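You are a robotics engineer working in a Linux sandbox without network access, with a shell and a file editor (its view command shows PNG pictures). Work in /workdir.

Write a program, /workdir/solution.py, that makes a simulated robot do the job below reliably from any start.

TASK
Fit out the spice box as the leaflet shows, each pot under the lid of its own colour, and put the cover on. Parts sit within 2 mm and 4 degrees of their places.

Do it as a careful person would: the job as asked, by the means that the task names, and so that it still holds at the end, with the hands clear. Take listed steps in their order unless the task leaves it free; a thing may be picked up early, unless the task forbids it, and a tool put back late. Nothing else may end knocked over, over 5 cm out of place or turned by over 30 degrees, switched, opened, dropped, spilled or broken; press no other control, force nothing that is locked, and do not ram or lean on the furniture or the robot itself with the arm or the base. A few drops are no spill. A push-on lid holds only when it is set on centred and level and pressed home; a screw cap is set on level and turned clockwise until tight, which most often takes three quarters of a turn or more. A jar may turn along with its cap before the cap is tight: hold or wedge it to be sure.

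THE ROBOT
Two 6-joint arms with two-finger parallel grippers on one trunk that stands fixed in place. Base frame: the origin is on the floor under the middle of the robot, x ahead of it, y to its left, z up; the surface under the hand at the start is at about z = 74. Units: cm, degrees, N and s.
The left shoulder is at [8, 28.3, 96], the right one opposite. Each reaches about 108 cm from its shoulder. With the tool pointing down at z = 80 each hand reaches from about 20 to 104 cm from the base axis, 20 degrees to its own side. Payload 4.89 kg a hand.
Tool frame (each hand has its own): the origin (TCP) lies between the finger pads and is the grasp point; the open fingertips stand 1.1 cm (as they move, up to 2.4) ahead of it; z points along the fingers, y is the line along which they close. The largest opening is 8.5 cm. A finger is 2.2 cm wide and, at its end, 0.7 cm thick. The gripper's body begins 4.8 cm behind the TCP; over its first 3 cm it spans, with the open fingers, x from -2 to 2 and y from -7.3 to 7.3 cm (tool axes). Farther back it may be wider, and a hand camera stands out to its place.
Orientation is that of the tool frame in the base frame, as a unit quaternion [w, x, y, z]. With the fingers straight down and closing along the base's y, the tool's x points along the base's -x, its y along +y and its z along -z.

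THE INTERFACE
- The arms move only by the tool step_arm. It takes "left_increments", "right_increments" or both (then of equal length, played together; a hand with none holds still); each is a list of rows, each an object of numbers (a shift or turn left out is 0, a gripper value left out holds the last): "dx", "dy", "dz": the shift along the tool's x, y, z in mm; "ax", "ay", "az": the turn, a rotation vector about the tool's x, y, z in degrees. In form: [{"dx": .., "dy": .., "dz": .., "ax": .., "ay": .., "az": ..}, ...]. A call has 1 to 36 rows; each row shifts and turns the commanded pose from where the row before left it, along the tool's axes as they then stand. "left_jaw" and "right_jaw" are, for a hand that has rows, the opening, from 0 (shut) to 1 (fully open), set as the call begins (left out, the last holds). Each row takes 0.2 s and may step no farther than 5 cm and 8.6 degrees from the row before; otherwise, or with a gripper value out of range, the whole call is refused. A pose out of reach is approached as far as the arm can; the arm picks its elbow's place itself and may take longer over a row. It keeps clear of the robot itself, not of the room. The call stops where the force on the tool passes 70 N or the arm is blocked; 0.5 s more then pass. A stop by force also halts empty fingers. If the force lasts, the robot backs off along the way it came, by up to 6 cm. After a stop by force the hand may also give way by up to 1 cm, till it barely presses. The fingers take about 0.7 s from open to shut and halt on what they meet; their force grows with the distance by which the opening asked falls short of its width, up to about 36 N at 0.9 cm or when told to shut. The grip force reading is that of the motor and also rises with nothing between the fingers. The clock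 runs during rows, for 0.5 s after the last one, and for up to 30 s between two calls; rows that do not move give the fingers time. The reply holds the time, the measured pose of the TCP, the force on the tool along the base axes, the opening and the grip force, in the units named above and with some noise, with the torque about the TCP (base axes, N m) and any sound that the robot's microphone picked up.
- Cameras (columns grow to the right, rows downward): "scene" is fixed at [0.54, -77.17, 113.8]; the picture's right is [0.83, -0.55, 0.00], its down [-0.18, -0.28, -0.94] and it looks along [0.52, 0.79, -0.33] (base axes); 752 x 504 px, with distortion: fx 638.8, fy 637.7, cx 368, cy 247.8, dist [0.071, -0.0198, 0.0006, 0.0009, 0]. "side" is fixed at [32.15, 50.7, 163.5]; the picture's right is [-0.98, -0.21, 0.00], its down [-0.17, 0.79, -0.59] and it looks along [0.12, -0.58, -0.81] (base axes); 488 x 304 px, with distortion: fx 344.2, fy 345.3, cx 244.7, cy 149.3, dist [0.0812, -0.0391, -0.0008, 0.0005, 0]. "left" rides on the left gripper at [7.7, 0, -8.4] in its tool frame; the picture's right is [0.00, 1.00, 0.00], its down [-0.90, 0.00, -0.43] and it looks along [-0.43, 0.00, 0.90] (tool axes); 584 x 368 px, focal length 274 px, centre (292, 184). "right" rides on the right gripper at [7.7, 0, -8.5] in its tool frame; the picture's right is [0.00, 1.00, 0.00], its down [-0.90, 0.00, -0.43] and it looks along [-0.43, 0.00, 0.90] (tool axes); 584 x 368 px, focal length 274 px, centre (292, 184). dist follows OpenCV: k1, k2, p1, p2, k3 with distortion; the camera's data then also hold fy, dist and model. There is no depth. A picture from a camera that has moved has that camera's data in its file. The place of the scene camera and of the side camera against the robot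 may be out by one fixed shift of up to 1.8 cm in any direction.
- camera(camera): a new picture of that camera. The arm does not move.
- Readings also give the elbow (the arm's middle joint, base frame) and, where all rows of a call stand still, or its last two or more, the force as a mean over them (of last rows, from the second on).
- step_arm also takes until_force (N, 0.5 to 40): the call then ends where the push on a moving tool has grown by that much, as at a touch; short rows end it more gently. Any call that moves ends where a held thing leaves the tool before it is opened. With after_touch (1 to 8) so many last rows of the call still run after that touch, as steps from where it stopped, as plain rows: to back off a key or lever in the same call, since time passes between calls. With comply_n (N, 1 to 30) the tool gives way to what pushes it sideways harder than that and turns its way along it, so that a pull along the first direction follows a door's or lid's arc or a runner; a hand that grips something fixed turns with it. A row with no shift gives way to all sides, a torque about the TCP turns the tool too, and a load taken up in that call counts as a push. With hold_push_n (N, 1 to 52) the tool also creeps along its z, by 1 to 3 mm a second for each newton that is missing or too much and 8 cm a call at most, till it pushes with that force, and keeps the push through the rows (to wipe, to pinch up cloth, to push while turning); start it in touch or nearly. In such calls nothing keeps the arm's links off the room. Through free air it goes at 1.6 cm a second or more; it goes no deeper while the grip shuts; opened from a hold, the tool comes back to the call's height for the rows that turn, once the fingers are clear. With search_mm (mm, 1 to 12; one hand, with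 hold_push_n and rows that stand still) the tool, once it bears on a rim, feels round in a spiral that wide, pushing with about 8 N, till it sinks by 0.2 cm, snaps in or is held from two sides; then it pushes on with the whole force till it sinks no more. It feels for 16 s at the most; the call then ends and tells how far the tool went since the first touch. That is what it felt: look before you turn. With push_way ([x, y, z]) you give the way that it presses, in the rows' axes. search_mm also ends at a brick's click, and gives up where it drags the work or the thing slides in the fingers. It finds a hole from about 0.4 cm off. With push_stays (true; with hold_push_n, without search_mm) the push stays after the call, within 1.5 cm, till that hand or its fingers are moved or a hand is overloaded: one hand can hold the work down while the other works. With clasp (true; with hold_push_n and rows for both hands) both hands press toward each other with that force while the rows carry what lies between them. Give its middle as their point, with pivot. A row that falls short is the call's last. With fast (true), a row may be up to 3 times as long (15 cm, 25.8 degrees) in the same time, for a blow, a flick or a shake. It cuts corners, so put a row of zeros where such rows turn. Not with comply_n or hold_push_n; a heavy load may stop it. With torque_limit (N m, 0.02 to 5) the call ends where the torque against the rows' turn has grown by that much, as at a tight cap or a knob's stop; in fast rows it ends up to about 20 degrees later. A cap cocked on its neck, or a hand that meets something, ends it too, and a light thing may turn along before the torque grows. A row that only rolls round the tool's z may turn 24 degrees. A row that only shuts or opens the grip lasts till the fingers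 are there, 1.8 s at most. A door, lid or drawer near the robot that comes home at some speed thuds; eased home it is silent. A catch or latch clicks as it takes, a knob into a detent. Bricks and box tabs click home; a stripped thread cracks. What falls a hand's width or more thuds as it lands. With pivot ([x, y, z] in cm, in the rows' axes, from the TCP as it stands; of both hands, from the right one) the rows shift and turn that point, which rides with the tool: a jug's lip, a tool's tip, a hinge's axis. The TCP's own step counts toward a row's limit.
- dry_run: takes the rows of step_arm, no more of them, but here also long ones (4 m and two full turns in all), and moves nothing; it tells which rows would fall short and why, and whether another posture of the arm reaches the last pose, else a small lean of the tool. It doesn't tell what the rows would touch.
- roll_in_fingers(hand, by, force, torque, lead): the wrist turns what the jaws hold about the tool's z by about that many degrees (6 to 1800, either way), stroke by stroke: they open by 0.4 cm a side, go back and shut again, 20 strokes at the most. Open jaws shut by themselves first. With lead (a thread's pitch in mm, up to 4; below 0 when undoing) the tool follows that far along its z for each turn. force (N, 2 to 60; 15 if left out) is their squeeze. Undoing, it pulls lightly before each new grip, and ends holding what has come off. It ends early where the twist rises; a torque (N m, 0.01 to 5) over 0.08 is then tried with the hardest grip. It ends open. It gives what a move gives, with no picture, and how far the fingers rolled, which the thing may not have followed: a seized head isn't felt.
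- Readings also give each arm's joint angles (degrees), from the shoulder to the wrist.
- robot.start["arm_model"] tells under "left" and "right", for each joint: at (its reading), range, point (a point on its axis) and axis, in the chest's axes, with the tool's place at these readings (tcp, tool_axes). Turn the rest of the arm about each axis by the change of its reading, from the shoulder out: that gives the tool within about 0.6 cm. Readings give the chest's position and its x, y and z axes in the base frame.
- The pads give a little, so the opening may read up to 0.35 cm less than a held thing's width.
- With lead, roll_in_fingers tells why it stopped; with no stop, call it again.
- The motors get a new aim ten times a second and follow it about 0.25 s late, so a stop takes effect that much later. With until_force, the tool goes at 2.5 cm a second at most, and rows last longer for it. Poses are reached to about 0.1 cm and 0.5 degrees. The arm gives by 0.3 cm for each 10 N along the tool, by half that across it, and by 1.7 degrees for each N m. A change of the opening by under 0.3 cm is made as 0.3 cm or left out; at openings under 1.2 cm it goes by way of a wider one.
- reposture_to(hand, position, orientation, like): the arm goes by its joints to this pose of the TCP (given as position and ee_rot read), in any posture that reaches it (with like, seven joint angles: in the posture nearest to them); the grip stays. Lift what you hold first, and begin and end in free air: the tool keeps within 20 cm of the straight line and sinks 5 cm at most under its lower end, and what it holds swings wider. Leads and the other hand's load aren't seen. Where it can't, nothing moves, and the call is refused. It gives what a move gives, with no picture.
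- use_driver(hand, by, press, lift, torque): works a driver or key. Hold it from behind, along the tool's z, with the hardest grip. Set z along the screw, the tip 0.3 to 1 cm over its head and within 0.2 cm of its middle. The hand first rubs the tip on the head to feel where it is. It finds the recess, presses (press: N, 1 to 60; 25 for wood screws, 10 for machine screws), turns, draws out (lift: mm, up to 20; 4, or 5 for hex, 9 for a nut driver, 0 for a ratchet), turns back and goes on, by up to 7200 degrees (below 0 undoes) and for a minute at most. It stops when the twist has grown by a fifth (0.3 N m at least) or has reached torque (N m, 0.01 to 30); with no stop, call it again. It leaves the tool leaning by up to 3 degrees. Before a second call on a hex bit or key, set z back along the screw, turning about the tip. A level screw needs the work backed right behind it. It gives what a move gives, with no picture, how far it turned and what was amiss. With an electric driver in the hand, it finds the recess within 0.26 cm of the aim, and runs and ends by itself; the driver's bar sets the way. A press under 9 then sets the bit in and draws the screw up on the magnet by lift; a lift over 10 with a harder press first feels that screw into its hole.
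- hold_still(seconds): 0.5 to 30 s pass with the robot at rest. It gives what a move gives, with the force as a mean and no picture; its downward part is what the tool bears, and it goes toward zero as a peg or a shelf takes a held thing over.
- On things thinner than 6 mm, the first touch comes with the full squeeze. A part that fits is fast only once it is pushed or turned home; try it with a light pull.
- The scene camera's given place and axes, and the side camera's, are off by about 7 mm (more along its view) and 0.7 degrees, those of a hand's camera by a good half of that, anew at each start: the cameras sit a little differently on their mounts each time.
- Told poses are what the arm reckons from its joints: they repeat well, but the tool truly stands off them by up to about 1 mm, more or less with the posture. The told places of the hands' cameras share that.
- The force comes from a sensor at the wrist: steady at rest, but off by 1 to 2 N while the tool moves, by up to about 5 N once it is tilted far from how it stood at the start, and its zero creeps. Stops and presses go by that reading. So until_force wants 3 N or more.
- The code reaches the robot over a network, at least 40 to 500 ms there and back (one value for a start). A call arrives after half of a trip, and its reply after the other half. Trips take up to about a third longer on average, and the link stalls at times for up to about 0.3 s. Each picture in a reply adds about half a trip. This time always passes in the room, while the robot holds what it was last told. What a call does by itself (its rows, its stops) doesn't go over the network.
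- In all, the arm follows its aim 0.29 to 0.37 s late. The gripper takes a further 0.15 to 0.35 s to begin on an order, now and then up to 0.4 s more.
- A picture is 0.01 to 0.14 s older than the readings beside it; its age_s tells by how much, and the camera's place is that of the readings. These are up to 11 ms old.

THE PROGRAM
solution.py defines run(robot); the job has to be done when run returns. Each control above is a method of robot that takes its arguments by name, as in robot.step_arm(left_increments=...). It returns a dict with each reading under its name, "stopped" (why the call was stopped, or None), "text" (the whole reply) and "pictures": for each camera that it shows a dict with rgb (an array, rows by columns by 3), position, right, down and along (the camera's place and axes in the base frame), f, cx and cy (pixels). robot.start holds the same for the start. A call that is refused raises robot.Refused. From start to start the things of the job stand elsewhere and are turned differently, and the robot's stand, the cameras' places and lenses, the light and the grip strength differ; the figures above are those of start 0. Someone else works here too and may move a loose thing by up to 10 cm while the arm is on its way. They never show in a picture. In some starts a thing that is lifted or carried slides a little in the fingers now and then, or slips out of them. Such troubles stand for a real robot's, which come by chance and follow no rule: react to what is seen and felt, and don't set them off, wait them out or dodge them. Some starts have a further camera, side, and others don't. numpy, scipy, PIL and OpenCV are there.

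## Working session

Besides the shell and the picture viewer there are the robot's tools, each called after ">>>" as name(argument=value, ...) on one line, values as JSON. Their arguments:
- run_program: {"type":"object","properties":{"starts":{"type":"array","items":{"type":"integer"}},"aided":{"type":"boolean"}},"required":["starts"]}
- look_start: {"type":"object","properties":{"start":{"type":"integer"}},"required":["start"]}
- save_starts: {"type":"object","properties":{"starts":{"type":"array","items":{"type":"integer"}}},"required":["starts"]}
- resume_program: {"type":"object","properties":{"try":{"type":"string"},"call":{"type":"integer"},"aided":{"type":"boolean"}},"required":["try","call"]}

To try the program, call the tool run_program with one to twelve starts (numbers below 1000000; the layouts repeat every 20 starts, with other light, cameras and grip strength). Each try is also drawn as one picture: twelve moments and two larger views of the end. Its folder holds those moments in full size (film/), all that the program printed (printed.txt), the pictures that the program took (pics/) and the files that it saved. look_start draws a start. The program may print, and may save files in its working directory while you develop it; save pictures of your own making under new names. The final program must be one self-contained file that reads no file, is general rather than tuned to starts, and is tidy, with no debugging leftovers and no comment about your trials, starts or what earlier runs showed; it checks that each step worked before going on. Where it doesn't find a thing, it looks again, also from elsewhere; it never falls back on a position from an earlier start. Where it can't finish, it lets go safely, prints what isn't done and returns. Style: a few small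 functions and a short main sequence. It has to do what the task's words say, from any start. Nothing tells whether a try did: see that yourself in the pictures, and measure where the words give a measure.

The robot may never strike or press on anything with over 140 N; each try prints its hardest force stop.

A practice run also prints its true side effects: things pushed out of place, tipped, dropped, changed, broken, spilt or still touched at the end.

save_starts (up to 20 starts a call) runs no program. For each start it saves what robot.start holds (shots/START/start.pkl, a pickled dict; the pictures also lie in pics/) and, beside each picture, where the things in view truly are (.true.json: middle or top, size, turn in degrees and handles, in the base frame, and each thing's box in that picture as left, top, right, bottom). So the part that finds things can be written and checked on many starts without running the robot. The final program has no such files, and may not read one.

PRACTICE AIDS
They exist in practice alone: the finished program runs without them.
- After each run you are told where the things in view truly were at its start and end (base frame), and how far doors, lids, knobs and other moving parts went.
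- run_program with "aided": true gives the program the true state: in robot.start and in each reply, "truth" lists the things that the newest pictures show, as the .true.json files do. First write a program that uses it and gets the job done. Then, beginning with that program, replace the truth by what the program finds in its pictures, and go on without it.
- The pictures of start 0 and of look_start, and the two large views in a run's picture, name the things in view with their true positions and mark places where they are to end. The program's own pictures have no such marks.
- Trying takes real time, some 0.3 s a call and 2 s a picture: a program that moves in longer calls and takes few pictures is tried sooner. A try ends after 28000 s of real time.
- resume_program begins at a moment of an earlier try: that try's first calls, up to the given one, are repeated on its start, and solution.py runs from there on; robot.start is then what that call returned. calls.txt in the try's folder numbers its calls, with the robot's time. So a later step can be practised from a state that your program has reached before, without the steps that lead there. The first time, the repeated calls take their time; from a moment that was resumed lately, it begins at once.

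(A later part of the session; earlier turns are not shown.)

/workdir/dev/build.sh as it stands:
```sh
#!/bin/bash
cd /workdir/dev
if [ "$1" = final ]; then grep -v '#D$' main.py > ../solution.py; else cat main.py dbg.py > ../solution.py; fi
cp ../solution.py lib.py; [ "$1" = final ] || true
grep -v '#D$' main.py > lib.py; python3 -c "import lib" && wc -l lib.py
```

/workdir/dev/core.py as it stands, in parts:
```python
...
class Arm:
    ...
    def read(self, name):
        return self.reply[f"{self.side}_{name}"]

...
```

```bash
cd /workdir/dev && sed -n 620,900p main.py
```

```text
        """Add the best finds that are clear of leaflet and known parts, as many as are missing; doubtful ones after a close look."""
        def has_room(part):
            return part.middle[0, 3] < self.board[0] + LEAFLET + 0.8 and not any(clash(part, other) for other in self.known)

        for part in sorted(found, key=lambda part: -part.support):
            if part.support > 0.35 and self.missing(part.name) and has_room(part):
                if part.support > SURE or self.inspect(part) and has_room(part):
                    self.loose.append(part)

    @property
    def known(self):
        return self.base, *self.loose, *self.fitted.values()

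    @property
    def steps_left(self):
        return [step for step in STEPS if step not in self.fitted]

    def missing(self, name):
        return len(self.to_do(name)) - sum(part.name == name for part in self.loose)

    def to_do(self, name):
        return [colour for other, colour in self.steps_left if other == name]

    def choose(self, name, colour):
        """The loose part of this kind and colour. Colours are told by comparing, so any part that shows none comes first."""
        if self.missing(name):
            raise Mishap(f"a {name} is not to be seen")
        parts, colours = [part for part in self.loose if part.name == name], self.to_do(name)
        for part in parts:
            if part.tint is None or not part.upright:
                return part
        cost = [[norm(part.tint - TINTS[c]) ** 2 for part in parts] for c in colours]
        return parts[linear_sum_assignment(cost)[1][colours.index(colour)]]

    def close_views(self, T):
        return [self.arm.look_at(T, 19, yaw + self.swing, farthest=self.board[0] + 16) for yaw in (-60, 60)]

    def inspect(self, part):
        """Measure a part from two sides, close by, with the hand that is to take it. Tells whether it is there."""
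        in_box = part.overlaps(self.base)
        if part.crossed or not in_box:
            self.use(self.arm_for(part.pose, part.crossed))
        views = self.close_views(part.pose if part.upright else frame(z=-2) @ part.middle)
        seen = measure(views, part, (0.3, 0.3, 0.3, 6, 6, 3))
        if part.kind.tipped and seen.support < 0.65 and not in_box:
            spots = grid(part.middle[:2, 3], (2, 2), 0.25)
            seen = best([seen, *search(views, part.name, spots, lies(part.name), 1), *search_tipped(views, part.name, spots, 1)])
        note(' inspect', fmt(seen.pose), seen.support, 'moved', fmt(inv(part.pose) @ seen.pose), part.name, seen.tint)  #D
        part.pose = seen.pose
        if not in_box:
            part.tint = seen.tint
        return seen.support > (0.42 if in_box else 0.52)

    def sits(self, part, colour, within=0.17):
        """Whether the part lies in its place, and down on its seat all round."""
        seat = self.base.pose @ frame(*WELLS.get(colour, (0, 0)), part.kind.seat)
        rim = part.kind.edges[:40 if colour else 64, :3]
        moved = transform(inv(seat) @ part.pose, rim)
        rise = moved[:, 2] - rim[:, 2]
        if apart(seat, part.pose) < 3: note(' sits', moved[:, :2].mean(0), rise.min(), rise.max())  #D
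        return norm(moved[:, :2].mean(0)) < within and -0.35 < rise.max() < 0.6 * part.kind.depth

    def others(self, part):
        return [other for other in self.known if other is not part]

    def best_way(self, arm, part, width, choices, approach):
        """Of (cost, tool pose) choices, the way to the reachable one that keeps best clear of all else, if any."""
        def total(choice):
            points = transform(choice[1], hand_points(width + FINGER_ROOM))
            leaflet = (self.board[0] + LEAFLET - points[:, 0]) * 0.89 + (points[:, 2] - 74) * 0.45
            room = np.array([points[:, 2].min() - 74, leaflet.min(), *gaps(points, self.others(part))])
            repeats = sum(norm(choice[1] - tool) < 0.8 for tool in self.tried)
            return choice[0] + (np.clip(1.2 - room, 0, None) ** 2).sum() + 0.3 * repeats

        for _, tool in sorted(choices, key=total)[:100]:
            way = *arm.over(approach(tool)), tool
            if arm.reaches(*way):
                note(' way', total((_, tool)), _, fmt(tool @ DOWN))  #D
                return way
            note(' unreachable', total((_, tool)), fmt(tool @ DOWN))  #D
        return None

    def pick(self, arm, part):
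        """Take the part up. Tells whether this hand could reach it."""
        width, grasps = (part.kind.grip, upright_grasps) if part.upright else (2 * part.kind.radius - 0.2, tipped_grasps)
        way = self.best_way(arm, part, width, grasps(part), lambda tool: tool @ frame(z=-5))
        if way is None:
            return False
        self.tried.append(way[-1])
        arm.go(*way[:-1], opening=width + FINGER_ROOM)
        T, support = refine([arm.look()], part.kind.edges, part.pose, (0.2, 0.2, 0.03, 0.5, 0.5, 2))
        note(' pre', fmt(inv(part.pose) @ T), support)  #D
        if support < (0.3 if part.upright else 0.15) or apart(T, part.pose) > 0.4:
            raise Mishap(f"the {part.name} has been moved")
        part.pose = T
        arm.go(way[-1], stride=0.5, until_force=8)
        arm.move(opening=width - 0.5, still=6)
        note(' grip', arm.width, arm.reply[arm.side + '_gripper_force'], arm.reply[arm.side + '_wrist_force'])  #D
        if abs(arm.width - width) > 0.35:
            raise Mishap(f"the fingers missed the {part.name}")
        self.last, arm.part, arm.hold, arm.grip = part, part, inv(arm.pose) @ part.pose, arm.width
        arm.carry(raised(frame(z=3) @ part.pose, CARRY_HEIGHT + part.kind.radius * norm(part.pose[2, :2])), stride=1.5)
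        return True

    def check_hold(self, arm):
        """Measure how the carried part sits in the fingers. Gives the view, with that part masked."""
        view, kind = arm.look(), arm.part.kind
        pads = arm.pose @ frame(z=tip_reach(kind.grip) - 0.6)
        T, support = locate([view], kind.edges, arm.pose @ arm.hold, (0.04, 0.06, 0.3, 1, 8, 4), pads, (0.02, 0.1, 0.1, 0.5, 2, 3))
        note(' hold', fmt(inv(pads) @ T @ inv(arm.pose @ arm.hold) @ pads), support, arm.width)  #D
        if support < 0.3 or not arm.holds:
            raise Mishap(f"the {arm.part.name} has slipped")
        arm.hold = inv(arm.pose) @ T
        view.hide(transform(T, np.vstack([kind.edges[:, :3] * (1.03, 1.03, level) for level in (0, 1)])))
        return view

    def place_of(self, arm, colour):
        """Pose of the carried part in its seat, turned so that the fingers have room there."""
        x, y = WELLS.get(colour, (0, 0))
        turn = -heading(inv(arm.hold))
        turn = turn + 45 * np.sign(x * y) * (arm.part.name == "pot") if colour else 90 * round(turn / 90)
        return arm.base @ frame(x, y, arm.part.kind.seat, az=turn)

    def insert(self, arm, colour):
        """Lower the carried part gently into its place; where it catches, measure anew and try a little aside."""
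        kind = arm.part.kind
        if apart(arm.base, self.base.pose) > 0.5:
            arm.base = self.base.pose
        for aside in ((0, 0), (0, 0), (0.15, 0), (-0.15, 0), (0, 0.15), (0, -0.15), (0.3, 0), (-0.3, 0)):
            stand = raised(self.place_of(arm, colour), CARRY_HEIGHT) @ inv(arm.hold)
            stand[:2, 3] = arm.base[:2, 3] + frame(az=heading(stand))[:2, 0] * 2.8  # the camera sees the base's near edge
            arm.go(raised(arm.aim, stand[2, 3]), stand, stride=3)
            base, support = locate([self.check_hold(arm)], SHOULDER, arm.base, (0.3, 0.3, 0.01, 0.01, 0.01, 2))
            note(' base', fmt(inv(arm.base) @ base), support)  #D
            if support < 0.55:
                raise Mishap("the base is not where it was")
            arm.base = self.base.pose = base
            seat = frame(*aside) @ self.place_of(arm, colour)
            arm.carry(raised(seat, CARRY_HEIGHT), frame(z=kind.depth + 1.5) @ seat, stride=2)
            if arm.move(frame(z=-1.2) @ arm.aim, stride=0.25, until_force=5):
                arm.centre_on(seat)
                arm.move(frame(z=-kind.depth - 0.9) @ arm.aim, stride=0.1, until_force=5)
            note('  down', aside, fmt(inv(seat) @ arm.pose @ arm.hold), (arm.reply['stopped'] or '')[:70])  #D
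            if -0.4 < (arm.pose @ arm.hold - seat)[2, 3] < 0.45 * kind.depth and arm.holds:
                arm.part.pose = seat
                return arm.let_go()
        raise Mishap(f"the {arm.part.name} does not go in")

    def set_down(self, arm):
        """Put the carried part on a free spot of the board, as upright as the hand can turn it."""
        part, (x, _, z) = arm.part, arm.hold[:3, 2]
        pitch, choices = np.clip(np.degrees(np.arctan2(x, -z)), *PITCH_RANGE), []
        for spot in grid(self.board + (0, 12 * arm.sign), np.subtract((13, 22), part.kind.radius), 2, 0.2):
            crowding = max(0, part.kind.radius + 4 - min(gaps(spot[None] + UP, self.others(part)))) ** 2
            for yaw in (-90, 90) if abs(pitch) > 25 else (0,):
                tool = pointing(yaw, pitch)
                points = transform(tool @ arm.hold, part.kind.edges[:, :3] * (1, 1, 1 if part.kind.tipped else 0))
                tool[:3, 3] = spot - (*points[:, :2].mean(0), points[:, 2].min())
                choices.append((crowding + 0.02 * apart(tool, arm.pose), tool))
        way = self.best_way(arm, part, arm.width, choices, lambda tool: frame(z=2) @ tool)
        if way:
            arm.move(*way[:-1], stride=2)
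        if arm.holds:
            arm.move(frame(z=BOARD_TOP - 1 - (arm.pose @ arm.hold)[2, 3]) @ arm.aim, stride=0.2, until_force=4)

    def free_hands(self):
        for arm in self.arms:
            if arm.holds:
                self.set_down(arm)
            if arm.part:
                arm.part.pose = arm.pose @ arm.hold
            if arm.width < 8:
                arm.let_go()
            arm.park()

    def check_lids(self):
        """Before the cover hides them, see that all lids still sit on their pots."""
        views = self.close_views(self.base.pose @ frame(z=3))
        for colour in WELLS:
            lid = measure(views, self.fitted["lid", colour], (0.3, 0.3, 0.3, 6, 6, 3))
            note(' lid check', colour, lid.support, lid.tint)  #D
            if lid.support < 0.42 or not self.sits(lid, colour, 0.25):
                self.last = self.fitted.pop(("lid", colour))
        if self.to_do("lid"):
            raise Mishap("a lid has left its place")

    def advance(self, name, colour):
        """Have one go at a step. It counts as done once its part is seen to sit in its place."""
        note('STEP', name, colour)  #D
        part = self.choose(name, colour)
        in_box = part.overlaps(self.base)
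        if name == "cover" and not in_box:
            self.check_lids()
        if not self.inspect(part):
            raise Mishap(f"the {name} is not where it was")
        if self.sits(part, colour):
            self.loose.remove(part)
            self.fitted[name, colour] = part
        elif self.choose(name, colour) is part:
            if not self.pick(self.arm, part):
                part.crossed = not part.crossed
            elif not part.upright or name == "cover" and in_box:
                raise Mishap(f"the {name} has to be set down first")
            else:
                self.insert(self.arm, colour)

    def assemble(self):
        """Work through the steps. After a mishap, free the hands and look over the board again."""
        goes = Counter()
        while self.steps_left:
            step = self.steps_left[0]
            goes[step] += 1
            if goes[step] > 14:
                raise Mishap(f"the {step[0]} could not be fitted")
            try:
                self.advance(*step)
            except Mishap as mishap:
                print(f"{mishap}; looking again")
                note('MISHAP', mishap)  #D
                self.free_hands()
                self.survey()


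def run(robot):
    job = Job(robot)
    try:
        for arm in job.arms:
            job.calibrate(arm)
        job.survey()
        job.assemble()
        print("The spice box is fitted out and covered.")
    except (Mishap, robot.Refused) as reason:
        left = [f"{colour or ''} {name}".strip() for name, colour in job.steps_left]
        print(f"Stopped: {reason}. Not done: {', '.join(left)}.")
    with suppress(robot.Refused):
        job.free_hands()
```

```bash
cd /workdir/dev && ./build.sh final && cd /workdir && grep -n -i -E "note\(|#D|fmt\(|open\(|pickle|truth|start [0-9]" solution.py; python3 -m pyflakes solution.py 2>&1 | head; python3 - <<'E'
import ast,re,collections
src=open('/workdir/solution.py').read()
t=ast.parse(src)
names=[]
for n in ast.walk(t):
    if isinstance(n,(ast.FunctionDef,ast.ClassDef)): names.append(n.name)
    if isinstance(n,(ast.Import,ast.ImportFrom)): names+= [a.asname or a.name for a in n.names]
for n in t.body:
    if isinstance(n,ast.Assign):
        for x in ast.walk(n.targets[0]):
            if isinstance(x,ast.Name): names.append(x.id)
for n in set(names):
    if len(re.findall(r'\b'+re.escape(n)+r'\b',src))<2: print('unused',n)
print(max(len(l) for l in src.splitlines()), len(src.splitlines()))
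E
md5sum solution.py; cp solution.py dev/final_v8.py; cat dev/acc.py; ls /workdir /workdir/runs 2>/dev/null | head -60
```

```text
837 lib.py
python3.13: No module named pyflakes
unused __post_init__
139 837
7d4a1c1da46c240758784cf215aab549  solution.py
import glob,re,sys,numpy as np
rows={}
for f in sorted(glob.glob('runs/%s/notes.txt'%sys.argv[1])):
    step=None;last=None
    for l in open(f):
        m=re.search(r'STEP (\w+) (\w+)',l)
        if m:
            if m.groups()!=step: last=None
            step=m.groups(); continue
        if 'centred' in l: cen=l.split('centred')[1].strip()
        if '  down' in l: last=np.array(re.search(r'\[(.*?)\]',l).group(1).split(),float)
        if ' sits' in l and last is not None:
            xy=np.array(re.search(r'\[(.*?)\]',l).group(1).split(),float)
            rows.setdefault(step[0],[]).append((np.hypot(*last[:2]),np.hypot(*xy),f[5:16],step[1],cen)); last=None
for k,v in rows.items():
    a=np.array([r[:2] for r in v])
    print(k,len(v),'down',np.percentile(a[:,0],[50,90,100]).round(2),'sits',np.percentile(a[:,1],[50,90,100]).round(2),'corr',np.corrcoef(a.T)[0,1].round(2))
    for r in sorted(v,key=lambda r:-r[1])[:6]: print('    ',np.round(r[:2],2),*r[2:])
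/workdir:
dev
pics
runs
shots
solution.py
start0
summ.py

/workdir/runs:
002_start3
003_start0
004_start1
005_start1
006_start20
006_start21
006_start22
006_start23
006_start24
006_start25
006_start26
006_start27
006_start28
006_start29
007_start20
008_start22
008_start27
008_start28
008_start33
009_start28
010_start22
010_start25
010_start26
011_start21
011_start24
012_start24
013_start22
013_start28
014_start30
014_start31
014_start32
014_start34
014_start35
014_start36
014_start37
014_start38
014_start39
014_start40
014_start41
014_start43
015_start31
015_start35
015_start39
015_start41
016_start31
016_start35
016_start40
016_start41
017_start31
018_start31
```

>>> run_program(starts=[72,74,75,76,77,78,79,80,81,82])

```text
start 72: the program ran to its end; ended at 665 s after 350 calls; force stops 0; side effects: none; picture: runs/025_start72/film.png
truly, at the start (base frame, cm): well plate middle [71.5, 40.1, 76.5], turned -102.0 degrees; red spice pot middle [48.4, -15.3, 77.0], turned -180.0 degrees; red pot lid middle [57.4, 39.5, 76.0], turned -48.0 degrees; green spice pot middle [43.5, 37.3, 77.0], turned -173.0 degrees; green pot lid middle [55.5, -16.5, 76.0], turned -14.0 degrees; blue spice pot middle [41.4, 6.5, 77.0], turned 1.0 degrees; blue pot lid middle [69.8, -0.6, 76.0], turned -38.0 degrees; white spice pot middle [42.6, 14.4, 77.0], turned 58.0 degrees; white pot lid middle [41.4, 22.4, 76.0], turned -75.0 degrees; spice box cover middle [69.2, -23.2, 78.2], turned 14.0 degrees; spice box base middle [58.5, 10.0, 76.4], turned -90.0 degrees; blue felt board middle [56.5, 10.0, 74.4], turned -90.0 degrees; spice box leaflet middle [90.4, 9.4, 87.3], turned -97.0 degrees
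truly, at the end (base frame, cm): well plate middle [58.5, 10.0, 78.2], turned -90.0 degrees; red spice pot middle [61.7, 13.1, 77.4], turned -133.0 degrees; red pot lid middle [61.7, 13.1, 80.0], turned -49.0 degrees; green spice pot middle [61.6, 7.0, 77.4], turned 146.0 degrees; green pot lid middle [61.6, 7.0, 80.0], turned -13.0 degrees; blue spice pot middle [55.4, 7.0, 77.4], turned 47.0 degrees; blue pot lid middle [55.4, 7.0, 80.0], turned -38.0 degrees; white spice pot middle [55.4, 13.1, 77.4], turned 13.0 degrees; white pot lid middle [55.4, 13.2, 80.0], turned -76.0 degrees; spice box cover middle [58.5, 10.0, 80.7], turned 0.0 degrees; red pill case middle [48.0, 72.5, 74.9], turned 90.0 degrees; brass paperweight middle [57.0, 72.5, 74.8], turned 100.0 degrees; brown mailer right inner wall middle [53.0, 80.3, 74.1], turned to 0.0 degrees (shut 90.0, open 0.0); green trinket case middle [67.0, 76.0, 74.8], turned -96.0 degrees; brown mailer right wall top middle [53.0, 83.5, 74.1], turned to 0.0 degrees (shut 90.0, open 0.0)
truly, parts that move: brown mailer right inner wall turns from 90 (shut) to 0 (open) degrees: 0 at the start, 0 to 0 on the way, 0 at the end; brown mailer right wall top turns from 90 (shut) to 0 (open) degrees: 0 at the start, 0 to 0 on the way, 0 at the end
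the pot has been moved; looking again
The spice box is fitted out and covered.

start 74: the program ran to its end; ended at 710 s after 353 calls; force stops 0; side effects: none; picture: runs/025_start74/film.png
truly, at the start (base frame, cm): well plate middle [70.7, 35.8, 76.5], turned 69.0 degrees; red spice pot middle [40.7, 11.3, 77.0], turned 65.0 degrees; red pot lid middle [51.8, 43.6, 75.6], turned 149.0 degrees; green spice pot middle [42.0, 27.6, 77.0], turned -21.0 degrees; green pot lid middle [46.1, -32.6, 75.8], turned 49.0 degrees; blue spice pot middle [52.6, 28.6, 77.0], turned 133.0 degrees; blue pot lid middle [44.3, -2.0, 76.0], turned -48.0 degrees; white spice pot middle [67.2, -18.1, 77.0], turned 60.0 degrees; white pot lid middle [66.6, 22.3, 76.0], turned -166.0 degrees; spice box cover middle [60.4, -31.5, 78.4], turned -6.0 degrees; spice box base middle [58.5, 5.0, 76.4], turned -90.0 degrees; blue felt board middle [56.5, 5.0, 74.4], turned -90.0 degrees; spice box leaflet middle [87.7, 2.5, 87.3], turned -83.0 degrees
truly, at the end (base frame, cm): well plate middle [58.5, 5.0, 78.2], turned 90.0 degrees; red spice pot middle [61.5, 8.1, 77.4], turned 110.0 degrees; red pot lid middle [61.6, 8.1, 80.0], turned -138.0 degrees; green spice pot middle [61.6, 1.9, 77.4], turned -66.0 degrees; green pot lid middle [61.7, 1.9, 80.0], turned 52.0 degrees; blue spice pot middle [55.4, 1.9, 77.4], turned 179.0 degrees; blue pot lid middle [55.4, 1.9, 80.0], turned -49.0 degrees; white spice pot middle [55.4, 8.1, 77.4], turned 19.0 degrees; white pot lid middle [55.4, 8.1, 80.0], turned -166.0 degrees; spice box cover middle [58.5, 5.0, 80.7], turned 0.0 degrees; red pill case middle [48.0, 67.5, 74.9], turned 90.0 degrees; brass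 paperweight middle [57.0, 67.5, 74.8], turned 100.0 degrees; brown mailer right inner wall middle [53.0, 75.3, 74.1], turned to 0.0 degrees (shut 90.0, open 0.0); brown mailer right wall top middle [53.0, 78.5, 74.1], turned to 0.0 degrees (shut 90.0, open 0.0); green trinket case middle [67.0, 71.0, 74.8], turned -96.0 degrees; brown mailer right front ear middle [44.6, 82.5, 74.1], turned to -0.0 degrees (shut 90.0, open 0.0)
truly, parts that move: brown mailer right inner wall turns from 90 (shut) to 0 (open) degrees: 0 at the start, 0 to 0 on the way, 0 at the end; brown mailer right wall top turns from 90 (shut) to 0 (open) degrees: 0 at the start, 0 to 0 on the way, 0 at the end; brown mailer right front ear turns from 90 (shut) to 0 (open) degrees: -0 at the start, -0 to -0 on the way, -0 at the end; brown mailer right outer wall turns from 90 (shut) to 0 (open) degrees: -0 at the start, -0 to -0 on the way, -0 at the end
the pot is not where it was; looking again
The spice box is fitted out and covered.

start 75: the program ran to its end; ended at 643 s after 330 calls; force stops 0; side effects: none; picture: runs/025_start75/film.png
truly, at the start (base frame, cm): well plate middle [75.6, 30.6, 76.5], turned 77.0 degrees; red spice pot middle [50.7, -10.8, 77.0], turned -83.0 degrees; red pot lid middle [57.8, 38.6, 75.6], turned -58.0 degrees; green spice pot middle [56.0, 6.3, 77.0], turned 166.0 degrees; green pot lid middle [79.3, -9.4, 76.0], turned -4.0 degrees; blue spice pot middle [51.8, -0.7, 77.0], turned 14.0 degrees; blue pot lid middle [50.9, -34.1, 76.0], turned -87.0 degrees; white spice pot middle [67.9, -19.4, 77.0], turned 67.0 degrees; white pot lid middle [78.6, 15.3, 76.0], turned -56.0 degrees; spice box cover middle [69.8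, -35.9, 78.4], turned -85.0 degrees; red pill case middle [58.0, 62.5, 74.9], turned 90.0 degrees; spice box base middle [68.5, 0.0, 76.4], turned -90.0 degrees; blue felt board middle [66.5, 0.0, 74.4], turned -90.0 degrees; brass paperweight middle [67.0, 62.5, 74.8], turned 100.0 degrees
truly, at the end (base frame, cm): well plate middle [68.5, -0.1, 78.2], turned 90.0 degrees; red spice pot middle [71.5, 3.1, 77.4], turned -39.0 degrees; red pot lid middle [71.5, 3.1, 80.0], turned 30.0 degrees; green spice pot middle [71.6, -3.2, 77.4], turned 121.0 degrees; green pot lid middle [71.6, -3.2, 80.0], turned -4.0 degrees; blue spice pot middle [65.4, -3.1, 77.4], turned 59.0 degrees; blue pot lid middle [65.4, -3.1, 80.0], turned -87.0 degrees; white spice pot middle [65.4, 3.1, 77.4], turned 21.0 degrees; white pot lid middle [65.3, 3.1, 80.0], turned -57.0 degrees; spice box cover middle [68.5, 0.0, 80.7], turned -90.0 degrees; red pill case middle [58.0, 62.5, 74.9], turned 90.0 degrees; brass paperweight middle [67.0, 62.5, 74.8], turned 100.0 degrees; brown mailer right inner wall middle [63.0, 70.3, 74.1], turned to 0.0 degrees (shut 90.0, open 0.0); brown mailer right front ear middle [54.6, 77.5, 74.1], turned to -0.0 degrees (shut 90.0, open 0.0); brown mailer right wall top middle [63.0, 73.5, 74.1], turned to 0.0 degrees (shut 90.0, open 0.0); brown mailer right outer wall middle [63.0, 76.7, 74.1], turned to -0.0 degrees (shut 90.0, open 0.0)
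truly, parts that move: brown mailer right inner wall turns from 90 (shut) to 0 (open) degrees: 0 at the start, 0 to 0 on the way, 0 at the end; brown mailer right front ear turns from 90 (shut) to 0 (open) degrees: -0 at the start, -0 to -0 on the way, -0 at the end; brown mailer right wall top turns from 90 (shut) to 0 (open) degrees: 0 at the start, 0 to 0 on the way, 0 at the end; brown mailer right outer wall turns from 90 (shut) to 0 (open) degrees: -0 at the start, -0 to -0 on the way, -0 at the end
The spice box is fitted out and covered.

start 76: the program ran to its end; ended at 628 s after 340 calls; force stops 0; side effects: none; picture: runs/025_start76/film.png
truly, at the start (base frame, cm): well plate middle [66.7, 26.7, 76.5], turned 35.0 degrees; red spice pot middle [50.1, -27.7, 77.0], turned -75.0 degrees; red pot lid middle [67.6, 7.2, 76.0], turned -135.0 degrees; green spice pot middle [39.5, -5.1, 76.8], turned 136.0 degrees; green pot lid middle [42.2, -14.8, 76.0], turned -161.0 degrees; blue spice pot middle [44.3, 33.1, 76.7], turned -8.0 degrees; blue pot lid middle [64.7, -20.9, 76.0], turned 133.0 degrees; white spice pot middle [58.9, 8.9, 77.0], turned 118.0 degrees; white pot lid middle [52.0, 20.5, 76.0], turned -95.0 degrees; spice box cover middle [59.4, -41.4, 78.4], turned -17.0 degrees; spice box leaflet middle [89.8, -14.2, 87.3], turned -76.0 degrees; spice box base middle [58.5, -5.0, 76.4], turned -90.0 degrees; blue felt board middle [56.5, -5.0, 74.4], turned -90.0 degrees; brass paperweight middle [57.0, 57.5, 74.8], turned 100.0 degrees; red pill case middle [48.0, 57.5, 74.9], turned 90.0 degrees; green trinket case middle [67.0, 61.0, 74.8], turned -96.0 degrees
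truly, at the end (base frame, cm): well plate middle [58.5, -5.0, 78.2], turned 0.0 degrees; red spice pot middle [61.7, -1.9, 77.4], turned -30.0 degrees; red pot lid middle [61.6, -1.9, 80.0], turned -135.0 degrees; green spice pot middle [61.6, -8.1, 77.4], turned 93.0 degrees; green pot lid middle [61.5, -8.1, 80.0], turned -161.0 degrees; blue spice pot middle [55.4, -8.1, 77.4], turned 32.0 degrees; blue pot lid middle [55.4, -8.1, 80.0], turned 132.0 degrees; white spice pot middle [55.5, -2.0, 77.4], turned 72.0 degrees; white pot lid middle [55.5, -1.9, 80.0], turned -96.0 degrees; spice box cover middle [58.5, -5.0, 80.7], turned 0.0 degrees; red pill case middle [48.0, 57.5, 74.9], turned 90.0 degrees; brass paperweight middle [57.0, 57.5, 74.8], turned 100.0 degrees; brown mailer right inner wall middle [53.0, 65.4, 74.1], turned to 0.0 degrees (shut 90.0, open 0.0); brown mailer right wall top middle [53.0, 68.5, 74.1], turned to 0.0 degrees (shut 90.0, open 0.0); brown mailer right front ear middle [44.6, 72.5, 74.1], turned to -0.0 degrees (shut 90.0, open 0.0); brown mailer right outer wall middle [53.0, 71.8, 74.1], turned to -0.0 degrees (shut 90.0, open 0.0)
truly, parts that move: brown mailer right inner wall turns from 90 (shut) to 0 (open) degrees: 0 at the start, 0 to 0 on the way, 0 at the end; brown mailer right wall top turns from 90 (shut) to 0 (open) degrees: 0 at the start, 0 to 0 on the way, 0 at the end; brown mailer right front ear turns from 90 (shut) to 0 (open) degrees: -0 at the start, -0 to -0 on the way, -0 at the end; brown mailer right outer wall turns from 90 (shut) to 0 (open) degrees: -0 at the start, -0 to -0 on the way, -0 at the end
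the right hand was held up: stopped in row 7 (right hand): the held thing left the tool; the commanded pose is now the measured one; looking again
The spice box is fitted out and covered.

start 77: the program ran to its end; ended at 723 s after 334 calls; force stops 0; side effects: none; picture: runs/025_start77/film.png
truly, at the start (base frame, cm): well plate middle [75.1, 28.9, 76.5], turned 103.0 degrees; red spice pot middle [57.5, -7.9, 77.0], turned 174.0 degrees; red pot lid middle [60.4, -15.0, 76.0], turned -37.0 degrees; green spice pot middle [61.3, 15.2, 77.0], turned 105.0 degrees; green pot lid middle [83.5, -20.7, 76.0], turned -74.0 degrees; blue spice pot middle [61.9, 0.8, 77.0], turned -107.0 degrees; blue pot lid middle [64.4, -37.0, 76.0], turned 156.0 degrees; white spice pot middle [69.2, 9.8, 77.0], turned -119.0 degrees; white pot lid middle [56.5, 32.9, 75.7], turned 164.0 degrees; spice box cover middle [79.9, -34.6, 78.4], turned -171.0 degrees; red pill case middle [63.0, 57.5, 74.9], turned 90.0 degrees; spice box base middle [73.5, -5.0, 76.4], turned -90.0 degrees; blue felt board middle [71.5, -5.0, 74.4], turned -90.0 degrees
truly, at the end (base frame, cm): well plate middle [73.5, -5.0, 78.2], turned 90.0 degrees; red spice pot middle [76.6, -1.9, 77.4], turned -142.0 degrees; red pot lid middle [76.6, -1.9, 80.0], turned -37.0 degrees; green spice pot middle [76.6, -8.1, 77.4], turned 64.0 degrees; green pot lid middle [76.5, -8.1, 80.0], turned -75.0 degrees; blue spice pot middle [70.4, -8.1, 77.4], turned -64.0 degrees; blue pot lid middle [70.4, -8.1, 80.0], turned 155.0 degrees; white spice pot middle [70.5, -1.9, 77.4], turned -162.0 degrees; white pot lid middle [70.5, -1.9, 80.0], turned 102.0 degrees; spice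 box cover middle [73.5, -5.0, 80.7], turned 180.0 degrees; red pill case middle [63.0, 57.5, 74.9], turned 90.0 degrees; brown mailer right inner wall middle [68.0, 65.3, 74.1], turned to 0.0 degrees (shut 90.0, open 0.0); brass paperweight middle [72.0, 57.5, 74.8], turned 100.0 degrees
truly, parts that move: brown mailer right inner wall turns from 90 (shut) to 0 (open) degrees: 0 at the start, 0 to 0 on the way, 0 at the end; brown mailer right wall top turns from 90 (shut) to 0 (open) degrees: 0 at the start, 0 to 0 on the way, 0 at the end; brown mailer right outer wall turns from 90 (shut) to 0 (open) degrees: -0 at the start, -0 to -0 on the way, -0 at the end
the cover is not where it was; looking again
The spice box is fitted out and covered.

start 78: the program ran to its end; ended at 607 s after 314 calls; force stops 0; side effects: none; picture: runs/025_start78/film.png
truly, at the start (base frame, cm): well plate middle [63.6, 39.3, 76.5], turned -101.0 degrees; red spice pot middle [43.7, -13.4, 77.0], turned -95.0 degrees; red pot lid middle [42.1, 12.5, 76.0], turned -107.0 degrees; green spice pot middle [36.3, 25.8, 77.0], turned -144.0 degrees; green pot lid middle [44.7, -21.7, 76.0], turned 126.0 degrees; blue spice pot middle [58.0, 20.8, 77.0], turned 17.0 degrees; blue pot lid middle [35.8, -27.9, 75.7], turned 109.0 degrees; white spice pot middle [44.7, 26.7, 77.0], turned 14.0 degrees; white pot lid middle [51.4, 43.9, 76.0], turned 76.0 degrees; spice box cover middle [59.2, -20.1, 78.4], turned 112.0 degrees; spice box base middle [53.5, 10.0, 76.4], turned -90.0 degrees; blue felt board middle [51.5, 10.0, 74.4], turned -90.0 degrees; spice box leaflet middle [86.9, 0.1, 87.3], turned -110.0 degrees; brass paperweight middle [52.0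, 72.5, 74.8], turned 100.0 degrees; green trinket case middle [62.0, 76.0, 74.8], turned -96.0 degrees
truly, at the end (base frame, cm): well plate middle [53.5, 9.9, 78.2], turned -90.0 degrees; red spice pot middle [56.6, 13.1, 77.4], turned -50.0 degrees; red pot lid middle [56.6, 13.0, 80.0], turned -107.0 degrees; green spice pot middle [56.6, 6.9, 77.4], turned 172.0 degrees; green pot lid middle [56.7, 6.9, 80.0], turned 126.0 degrees; blue spice pot middle [50.4, 6.8, 77.4], turned 32.0 degrees; blue pot lid middle [50.4, 6.9, 80.0], turned 107.0 degrees; white spice pot middle [50.4, 13.0, 77.4], turned -30.0 degrees; white pot lid middle [50.4, 13.0, 80.0], turned 76.0 degrees; spice box cover middle [53.5, 10.0, 80.7], turned 90.0 degrees; red pill case middle [43.0, 72.5, 74.9], turned 90.0 degrees
truly, parts that move: brown mailer right inner wall turns from 90 (shut) to 0 (open) degrees: 0 at the start, 0 to 0 on the way, 0 at the end
The spice box is fitted out and covered.

start 79: the program ran to its end; ended at 921 s after 435 calls; force stops 0; side effects: none; picture: runs/025_start79/film.png
truly, at the start (base frame, cm): well plate middle [62.2, 20.8, 76.5], turned 150.0 degrees; red spice pot middle [42.8, -23.7, 77.0], turned -87.0 degrees; red pot lid middle [45.6, 18.2, 76.0], turned -142.0 degrees; green spice pot middle [64.0, 7.3, 77.0], turned 90.0 degrees; green pot lid middle [39.0, -31.1, 76.0], turned 133.0 degrees; blue spice pot middle [56.6, 33.7, 76.6], turned 166.0 degrees; blue pot lid middle [67.1, -18.3, 76.0], turned -76.0 degrees; white spice pot middle [37.9, 10.4, 77.0], turned 165.0 degrees; white pot lid middle [54.5, 7.3, 76.0], turned 154.0 degrees; spice box cover middle [61.5, -37.9, 78.4], turned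 78.0 degrees; spice box leaflet middle [84.5, -17.8, 87.3], turned -84.0 degrees; spice box base middle [53.5, -5.0, 76.4], turned -90.0 degrees; green trinket case middle [62.0, 61.0, 74.8], turned -96.0 degrees; blue felt board middle [51.5, -5.0, 74.4], turned -90.0 degrees; brass paperweight middle [52.0, 57.5, 74.8], turned 100.0 degrees
truly, at the end (base frame, cm): well plate middle [53.5, -5.0, 78.2], turned 180.0 degrees; red spice pot middle [56.6, -1.9, 77.4], turned -43.0 degrees; red pot lid middle [56.6, -1.8, 80.0], turned -142.0 degrees; green spice pot middle [56.5, -8.1, 77.4], turned 45.0 degrees; green pot lid middle [56.5, -8.1, 80.0], turned 133.0 degrees; blue spice pot middle [50.3, -8.0, 77.4], turned -150.0 degrees; blue pot lid middle [50.3, -8.0, 80.0], turned -76.0 degrees; white spice pot middle [50.4, -1.9, 77.4], turned 135.0 degrees; white pot lid middle [50.5, -1.9, 80.0], turned 154.0 degrees; spice box cover middle [53.5, -5.0, 80.7], turned 90.0 degrees; red pill case middle [43.0, 57.5, 74.9], turned 90.0 degrees; brass paperweight middle [52.0, 57.5, 74.8], turned 100.0 degrees; brown mailer right inner wall middle [48.0, 65.3, 74.1], turned to 0.0 degrees (shut 90.0, open 0.0); brown mailer right wall top middle [48.0, 68.5, 74.1], turned to 0.0 degrees (shut 90.0, open 0.0); green trinket case middle [62.0, 61.0, 74.8], turned -96.0 degrees; brown mailer right outer wall middle [48.0, 71.7, 74.1], turned to -0.0 degrees (shut 90.0, open 0.0)
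truly, parts that move: brown mailer right inner wall turns from 90 (shut) to 0 (open) degrees: 0 at the start, 0 to 0 on the way, 0 at the end; brown mailer right wall top turns from 90 (shut) to 0 (open) degrees: 0 at the start, 0 to 0 on the way, 0 at the end; brown mailer right outer wall turns from 90 (shut) to 0 (open) degrees: -0 at the start, -0 to -0 on the way, -0 at the end; brown mailer right back ear turns from 90 (shut) to 0 (open) degrees: 0 at the start, 0 to 0 on the way, 0 at the end
the pot is not where it was; looking again
the left hand was held up: stopped in row 7 (left hand): the held thing left the tool; the commanded pose is now the measured one; looking again
the right hand was held up: stopped in row 7 (right hand): the held thing left the tool; the commanded pose is now the measured one; looking again
The spice box is fitted out and covered.

start 80: the program ran to its end; ended at 698 s after 346 calls; force stops 0; side effects: none; picture: runs/025_start80/film.png
truly, at the start (base frame, cm): well plate middle [47.9, 28.1, 76.5], turned 160.0 degrees; red spice pot middle [32.2, -12.1, 77.0], turned 114.0 degrees; red pot lid middle [58.3, 12.3, 76.0], turned 66.0 degrees; green spice pot middle [49.8, 15.8, 77.0], turned 125.0 degrees; green pot lid middle [35.3, -37.8, 75.7], turned -21.0 degrees; blue spice pot middle [35.4, 24.2, 77.0], turned -95.0 degrees; blue pot lid middle [34.1, 4.9, 76.0], turned 162.0 degrees; white spice pot middle [43.7, -33.2, 77.0], turned 135.0 degrees; white pot lid middle [37.6, 14.3, 76.0], turned -46.0 degrees; spice box cover middle [57.2, -26.3, 78.4], turned -63.0 degrees; spice box base middle [48.5, 0.0, 76.4], turned -90.0 degrees; blue felt board middle [46.5, 0.0, 74.4], turned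 -90.0 degrees; spice box leaflet middle [82.9, -6.0, 87.3], turned -96.0 degrees; brass paperweight middle [47.0, 62.5, 74.8], turned 100.0 degrees
truly, at the end (base frame, cm): well plate middle [48.5, 0.0, 78.2], turned 179.0 degrees; red spice pot middle [51.6, 3.1, 77.4], turned 159.0 degrees; red pot lid middle [51.5, 3.1, 80.0], turned 66.0 degrees; green spice pot middle [51.5, -3.2, 77.4], turned 80.0 degrees; green pot lid middle [51.5, -3.2, 80.0], turned 55.0 degrees; blue spice pot middle [45.4, -3.2, 77.4], turned -46.0 degrees; blue pot lid middle [45.4, -3.2, 80.0], turned 163.0 degrees; white spice pot middle [45.4, 3.0, 77.4], turned 91.0 degrees; white pot lid middle [45.4, 3.0, 80.0], turned -11.0 degrees; spice box cover middle [48.5, 0.0, 80.7], turned -90.0 degrees
truly, parts that move: brown mailer right inner wall turns from 90 (shut) to 0 (open) degrees: 0 at the start, 0 to 0 on the way, 0 at the end; brown mailer right wall top turns from 90 (shut) to 0 (open) degrees: 0 at the start, 0 to 0 on the way, 0 at the end; brown mailer right outer wall turns from 90 (shut) to 0 (open) degrees: -0 at the start, -0 to -0 on the way, -0 at the end; brown mailer right back ear turns from 90 (shut) to 0 (open) degrees: 0 at the start, 0 to 0 on the way, 0 at the end
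the fingers missed the lid; looking again
The spice box is fitted out and covered.

start 81: the program ran to its end; ended at 665 s after 304 calls; force stops 0; side effects: none; picture: runs/025_start81/film.png
truly, at the start (base frame, cm): well plate middle [68.6, 31.3, 76.5], turned 142.0 degrees; red spice pot middle [79.8, -14.2, 77.0], turned 127.0 degrees; red pot lid middle [81.5, 28.5, 76.0], turned -174.0 degrees; green spice pot middle [60.9, 16.1, 77.0], turned 80.0 degrees; green pot lid middle [63.3, -25.2, 76.0], turned -90.0 degrees; blue spice pot middle [50.9, 16.1, 77.0], turned -61.0 degrees; blue pot lid middle [57.1, -37.6, 75.8], turned 11.0 degrees; white spice pot middle [56.2, -14.0, 77.0], turned 64.0 degrees; white pot lid middle [55.1, 33.1, 76.0], turned -133.0 degrees; spice box cover middle [77.1, -30.3, 78.4], turned 28.0 degrees; spice box base middle [68.5, 0.0, 76.4], turned -90.0 degrees; blue felt board middle [66.5, 0.0, 74.4], turned -90.0 degrees; red pill case middle [58.0, 62.5, 74.9], turned 90.0 degrees; brass paperweight middle [67.0, 62.5, 74.8], turned 100.0 degrees
truly, at the end (base frame, cm): well plate middle [68.5, 0.0, 78.2], turned 180.0 degrees; red spice pot middle [71.6, 3.1, 77.4], turned 172.0 degrees; red pot lid middle [71.6, 3.1, 80.0], turned -174.0 degrees; green spice pot middle [71.6, -3.0, 77.4], turned 34.0 degrees; green pot lid middle [71.6, -3.1, 80.0], turned -90.0 degrees; blue spice pot middle [65.4, -3.1, 77.4], turned -18.0 degrees; blue pot lid middle [65.5, -3.1, 80.0], turned 87.0 degrees; white spice pot middle [65.4, 3.1, 77.4], turned 20.0 degrees; white pot lid middle [65.4, 3.0, 80.0], turned -133.0 degrees; spice box cover middle [68.5, 0.0, 80.7], turned 0.0 degrees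; red pill case middle [58.0, 62.5, 74.9], turned 90.0 degrees; brass paperweight middle [67.0, 62.5, 74.8], turned 100.0 degrees; brown mailer right inner wall middle [63.0, 70.3, 74.1], turned to 0.0 degrees (shut 90.0, open 0.0); brown mailer right front ear middle [54.6, 77.5, 74.1], turned to -0.0 degrees (shut 90.0, open 0.0); brown mailer right outer wall middle [63.0, 76.7, 74.1], turned to -0.0 degrees (shut 90.0, open 0.0)
truly, parts that move: brown mailer right inner wall turns from 90 (shut) to 0 (open) degrees: 0 at the start, 0 to 0 on the way, 0 at the end; brown mailer right front ear turns from 90 (shut) to 0 (open) degrees: -0 at the start, -0 to -0 on the way, -0 at the end; brown mailer right wall top turns from 90 (shut) to 0 (open) degrees: 0 at the start, 0 to 0 on the way, 0 at the end; brown mailer right outer wall turns from 90 (shut) to 0 (open) degrees: -0 at the start, -0 to -0 on the way, -0 at the end
The spice box is fitted out and covered.

start 82: the program ran to its end; ended at 3524 s after 1340 calls; force stops 0; side effects: none; picture: runs/025_start82/film.png
truly, at the start (base frame, cm): well plate middle [63.4, 35.7, 76.5], turned -40.0 degrees; red spice pot middle [38.6, -4.4, 77.0], turned -109.0 degrees; red pot lid middle [58.9, 22.2, 76.0], turned 148.0 degrees; green spice pot middle [68.4, 1.6, 76.8], turned 2.0 degrees; green pot lid middle [50.8, -21.2, 76.0], turned -57.0 degrees; blue spice pot middle [42.3, 14.7, 77.0], turned 46.0 degrees; blue pot lid middle [43.1, -33.1, 75.7], turned 2.0 degrees; white spice pot middle [59.6, -11.3, 77.0], turned -86.0 degrees; white pot lid middle [50.2, 34.5, 76.0], turned 70.0 degrees; spice box cover middle [65.3, -28.5, 78.2], turned -90.0 degrees; spice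 box base middle [53.5, 5.0, 76.4], turned -90.0 degrees; blue felt board middle [51.5, 5.0, 74.4], turned -90.0 degrees; spice box leaflet middle [85.8, 7.5, 87.3], turned -86.0 degrees; brass paperweight middle [52.0, 67.5, 74.8], turned 100.0 degrees; green trinket case middle [62.0, 71.0, 74.8], turned -96.0 degrees
truly, at the end (base frame, cm): well plate middle [53.5, 5.0, 78.2], turned 0.0 degrees; red spice pot middle [56.6, 8.2, 77.4], turned -65.0 degrees; red pot lid middle [58.9, 22.2, 76.0], turned 148.0 degrees; green spice pot middle [72.0, 6.8, 76.1], turned 32.0 degrees; green pot lid middle [50.8, -21.2, 76.0], turned -57.0 degrees; blue spice pot middle [42.3, 14.7, 77.0], turned 46.0 degrees; blue pot lid middle [43.1, -33.1, 75.7], turned 2.0 degrees; white spice pot middle [59.6, -11.3, 77.0], turned -86.0 degrees; white pot lid middle [50.2, 34.5, 76.0], turned 70.0 degrees; spice box cover middle [65.3, -28.5, 78.2], turned -90.0 degrees; red pill case middle [43.0, 67.5, 74.9], turned 90.0 degrees; brass paperweight middle [52.0, 67.5, 74.8], turned 100.0 degrees; brown mailer right inner wall middle [48.0, 75.3, 74.1], turned to 0.0 degrees (shut 90.0, open 0.0); green trinket case middle [62.0, 71.0, 74.8], turned -96.0 degrees; brown mailer right outer wall middle [48.0, 81.7, 74.1], turned to -0.0 degrees (shut 90.0, open 0.0); brown mailer right front ear middle [39.6, 82.5, 74.1], turned to -0.0 degrees (shut 90.0, open 0.0)
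truly, parts that move: brown mailer right inner wall turns from 90 (shut) to 0 (open) degrees: 0 at the start, 0 to 0 on the way, 0 at the end; brown mailer right outer wall turns from 90 (shut) to 0 (open) degrees: -0 at the start, -0 to -0 on the way, -0 at the end; brown mailer right front ear turns from 90 (shut) to 0 (open) degrees: -0 at the start, -0 to -0 on the way, -0 at the end
the pot is not where it was; looking again
a pot is not to be seen; looking again
the pot is not where it was; looking again
a pot is not to be seen; looking again
a pot is not to be seen; looking again
the right hand was held up: stopped in row 8 (right hand): the force on the tool changed by as much as was asked; the commanded pose now lies on the row's line, as far along as the tool got; looking again
the pot is not where it was; looking again
a pot is not to be seen; looking again
the pot is not where it was; looking again
a pot is not to be seen; looking again
a pot is not to be seen; looking again
the pot is not where it was; looking again
a pot is not to be seen; looking again
a pot is not to be seen; looking again
Stopped: the pot could not be fitted. Not done: green pot, blue pot, white pot, red lid, green lid, blue lid, white lid, cover.
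```

View /workdir/runs/025_start82/film.png

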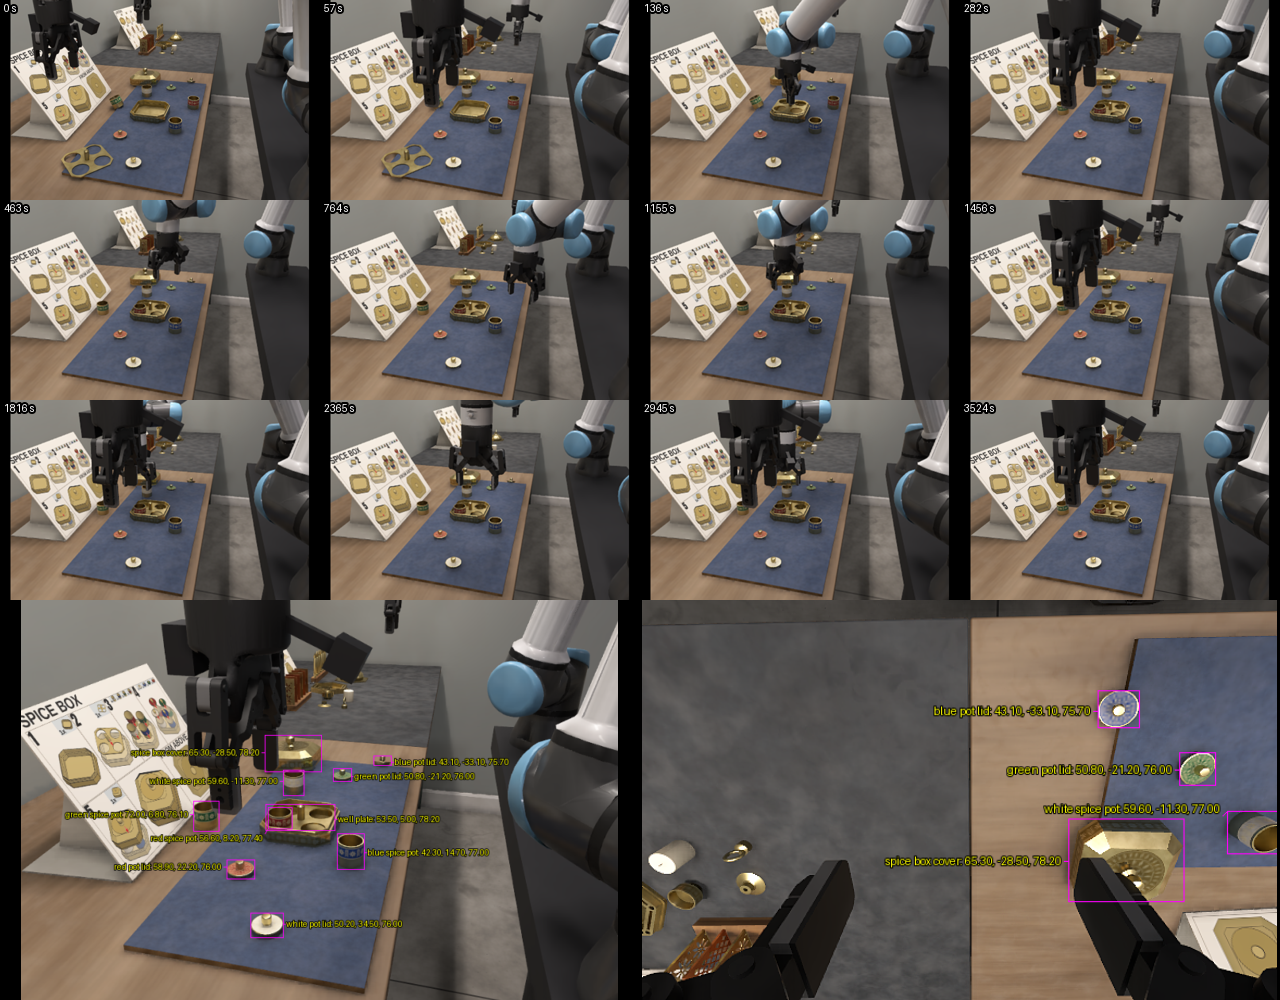

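```bash
cd /workdir; ls runs/025_start82 | head; ls runs/025_start82/pics | wc -l; ls runs/025_start82/pics | head -150 | grep png | tr '\n' ' '; cat dev/show.sh; cat dev/dbg.py; sed -n 1,60p runs/025_start82/calls.txt | cut -c1-160
```

```text
calls.txt
film
film.png
pics
printed.txt
solution.py
1250
000_left.png 000_right.png 000_scene.png 000_side.png 003_right.png 006_right.png 008_right.png 010_right.png 013_right.png 015_right.png 018_right.png 022_left.png 024_left.png 026_left.png 029_left.png 031_left.png 033_left.png 036_left.png 040_right.png 042_right.png 044_right.png 047_right.png 049_right.png 052_right.png 056_left.png 058_left.png 060_left.png 063_left.png 065_left.png 068_left.png 071_left.png 073_left.png 077_left.png 083_left.png 093_left.png 095_left.png 099_right.png 1001_right.png 1003_right.png 1005_right.png 1007_right.png 1009_right.png 1012_right.png 1014_right.png 1016_right.png 1018_right.png 101_right.png 1020_right.png 1022_right.png 1024_right.png 1026_right.png 1028_right.png 1030_right.png 1032_right.png 1034_right.png 1036_right.png 1038_right.png 1040_right.png 1042_right.png 1044_right.png 1046_right.png 1048_right.png 1050_right.png 1052_right.png 1054_right.png 1056_right.png 105_right.png 1060_left.png 1062_left.png 1066_right.png 1068_right.png 1070_right.png 1072_right.png 1074_right.png 1076_right.png #!/bin/bash
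# show.sh run from to width
grep -v "unreachable\|centred\| base \|SHORT\|LAG" /workdir/runs/$1/notes.txt | awk -v a=${2:-0} -v b=${3:-99999} '$1>=a && $1<=b' | sed -e "s/, 'known'.*//" -e 's/moved \[[^]]*\]//' -e 's/stopped in row/row/' -e 's/hand): the force.*//' -e "s/'//g" -e 's/\(\.[0-9]\)[0-9] \(-\?[0-9]*\.[0-9]\)[0-9] \(-\?[0-9]*\.[0-9]\)[0-9] \(-\?[0-9]*\)\.[0-9]* \(-\?[0-9]*\)\.[0-9]* \(-\?[0-9]*\)\.[0-9]*\]/\1 \2 \3 \4 \5 \6]/' | cut -c1-${4:-150}


import pickle as _pk, traceback as _tb, sys as _sys
LOG, NOTES, NOW = [], [], [0]
def fmt(T): return '[' + ' '.join(f'{x:.2f}' for x in unframe(T)) + ']'
def note(*a):
    NOTES.append(f'{NOW[0]:6.1f} p{len(LOG)-1:03d} ' + ' '.join(f'{x:.2f}' if isinstance(x, (float, np.floating)) else str(np.round(x, 2)) if isinstance(x, np.ndarray) else str(x) for x in a))
_vinit = View.__init__
def _vi(self, picture, mount, tool, width):
    _vinit(self, picture, mount, tool, width)
    LOG.append(dict(picture={k: picture[k] for k in ('rgb', 'f', 'cx', 'cy', 'position', 'right', 'down', 'along')}, mount=mount, tool=tool, width=width, t=NOW[0], tag='/'.join(_sys._getframe(i).f_code.co_name for i in (3, 4, 5))))
View.__init__ = _vi
_look = Arm.look
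def _lk(self, *a, **k):
    v = _look(self, *a, **k); LOG[-1].update(side=self.side, hold=self.hold, base=self.base, part=self.part and self.part.name); return v
Arm.look = _lk
_move = Arm.move
def _mv(self, *a, **k):
    r = _move(self, *a, **k); NOW[0] = self.reply['time_s']
    extra = [f'{k}: {v}' for k, v in self.reply.items() if ('sound' in k or 'hear' in k or 'micro' in k) and v]
    if extra: note('SOUND', extra)
    if self.reply['stopped'] and 'as much as was asked' not in self.reply['stopped']: note('STOPPED', self.reply['stopped'], self.width, fmt(self.pose))
    return r
Arm.move = _mv
_run = run
def run(robot):
    try: _run(robot)
    except BaseException: note(_tb.format_exc()); raise
    finally:
        _pk.dump(LOG, open('log.pkl', 'wb')); open('notes.txt', 'w').write('\n'.join(NOTES) + '\n')
1 2.3 s step_arm
2 3.8 s step_arm
3 3.8 s camera
4 6.6 s step_arm
5 6.7 s camera
6 8.6 s step_arm
7 8.7 s camera
8 10.8 s step_arm
9 10.9 s camera
10 13.2 s step_arm
11 13.3 s camera
12 15.2 s step_arm
13 15.4 s camera
14 20.4 s step_arm
15 20.5 s camera
16 24.6 s step_arm
17 28.0 s step_arm
18 28.1 s camera
19 30.7 s step_arm
20 30.8 s camera
21 32.5 s step_arm
22 32.6 s camera
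23 34.7 s step_arm
24 34.8 s camera
25 37.1 s step_arm
26 37.2 s camera
27 39.1 s step_arm
28 39.2 s camera
29 44.1 s step_arm
30 44.2 s camera
31 48.0 s step_arm
32 51.3 s step_arm
33 51.4 s camera
34 53.3 s step_arm
35 53.3 s camera
36 55.5 s step_arm
37 55.5 s camera
38 57.4 s step_arm
39 57.7 s camera
40 60.4 s step_arm
41 60.5 s camera
42 64.8 s step_arm
43 64.9 s camera
44 67.6 s step_arm
45 70.5 s step_arm
46 70.6 s camera
47 72.5 s step_arm
48 72.5 s camera
49 74.7 s step_arm
50 74.7 s camera
51 76.6 s step_arm
52 76.7 s camera
53 79.4 s step_arm
54 79.5 s camera
55 83.8 s step_arm
56 83.8 s camera
57 113.4 s step_arm
58 113.5 s camera
59 117.8 s step_arm
60 117.8 s camera
```

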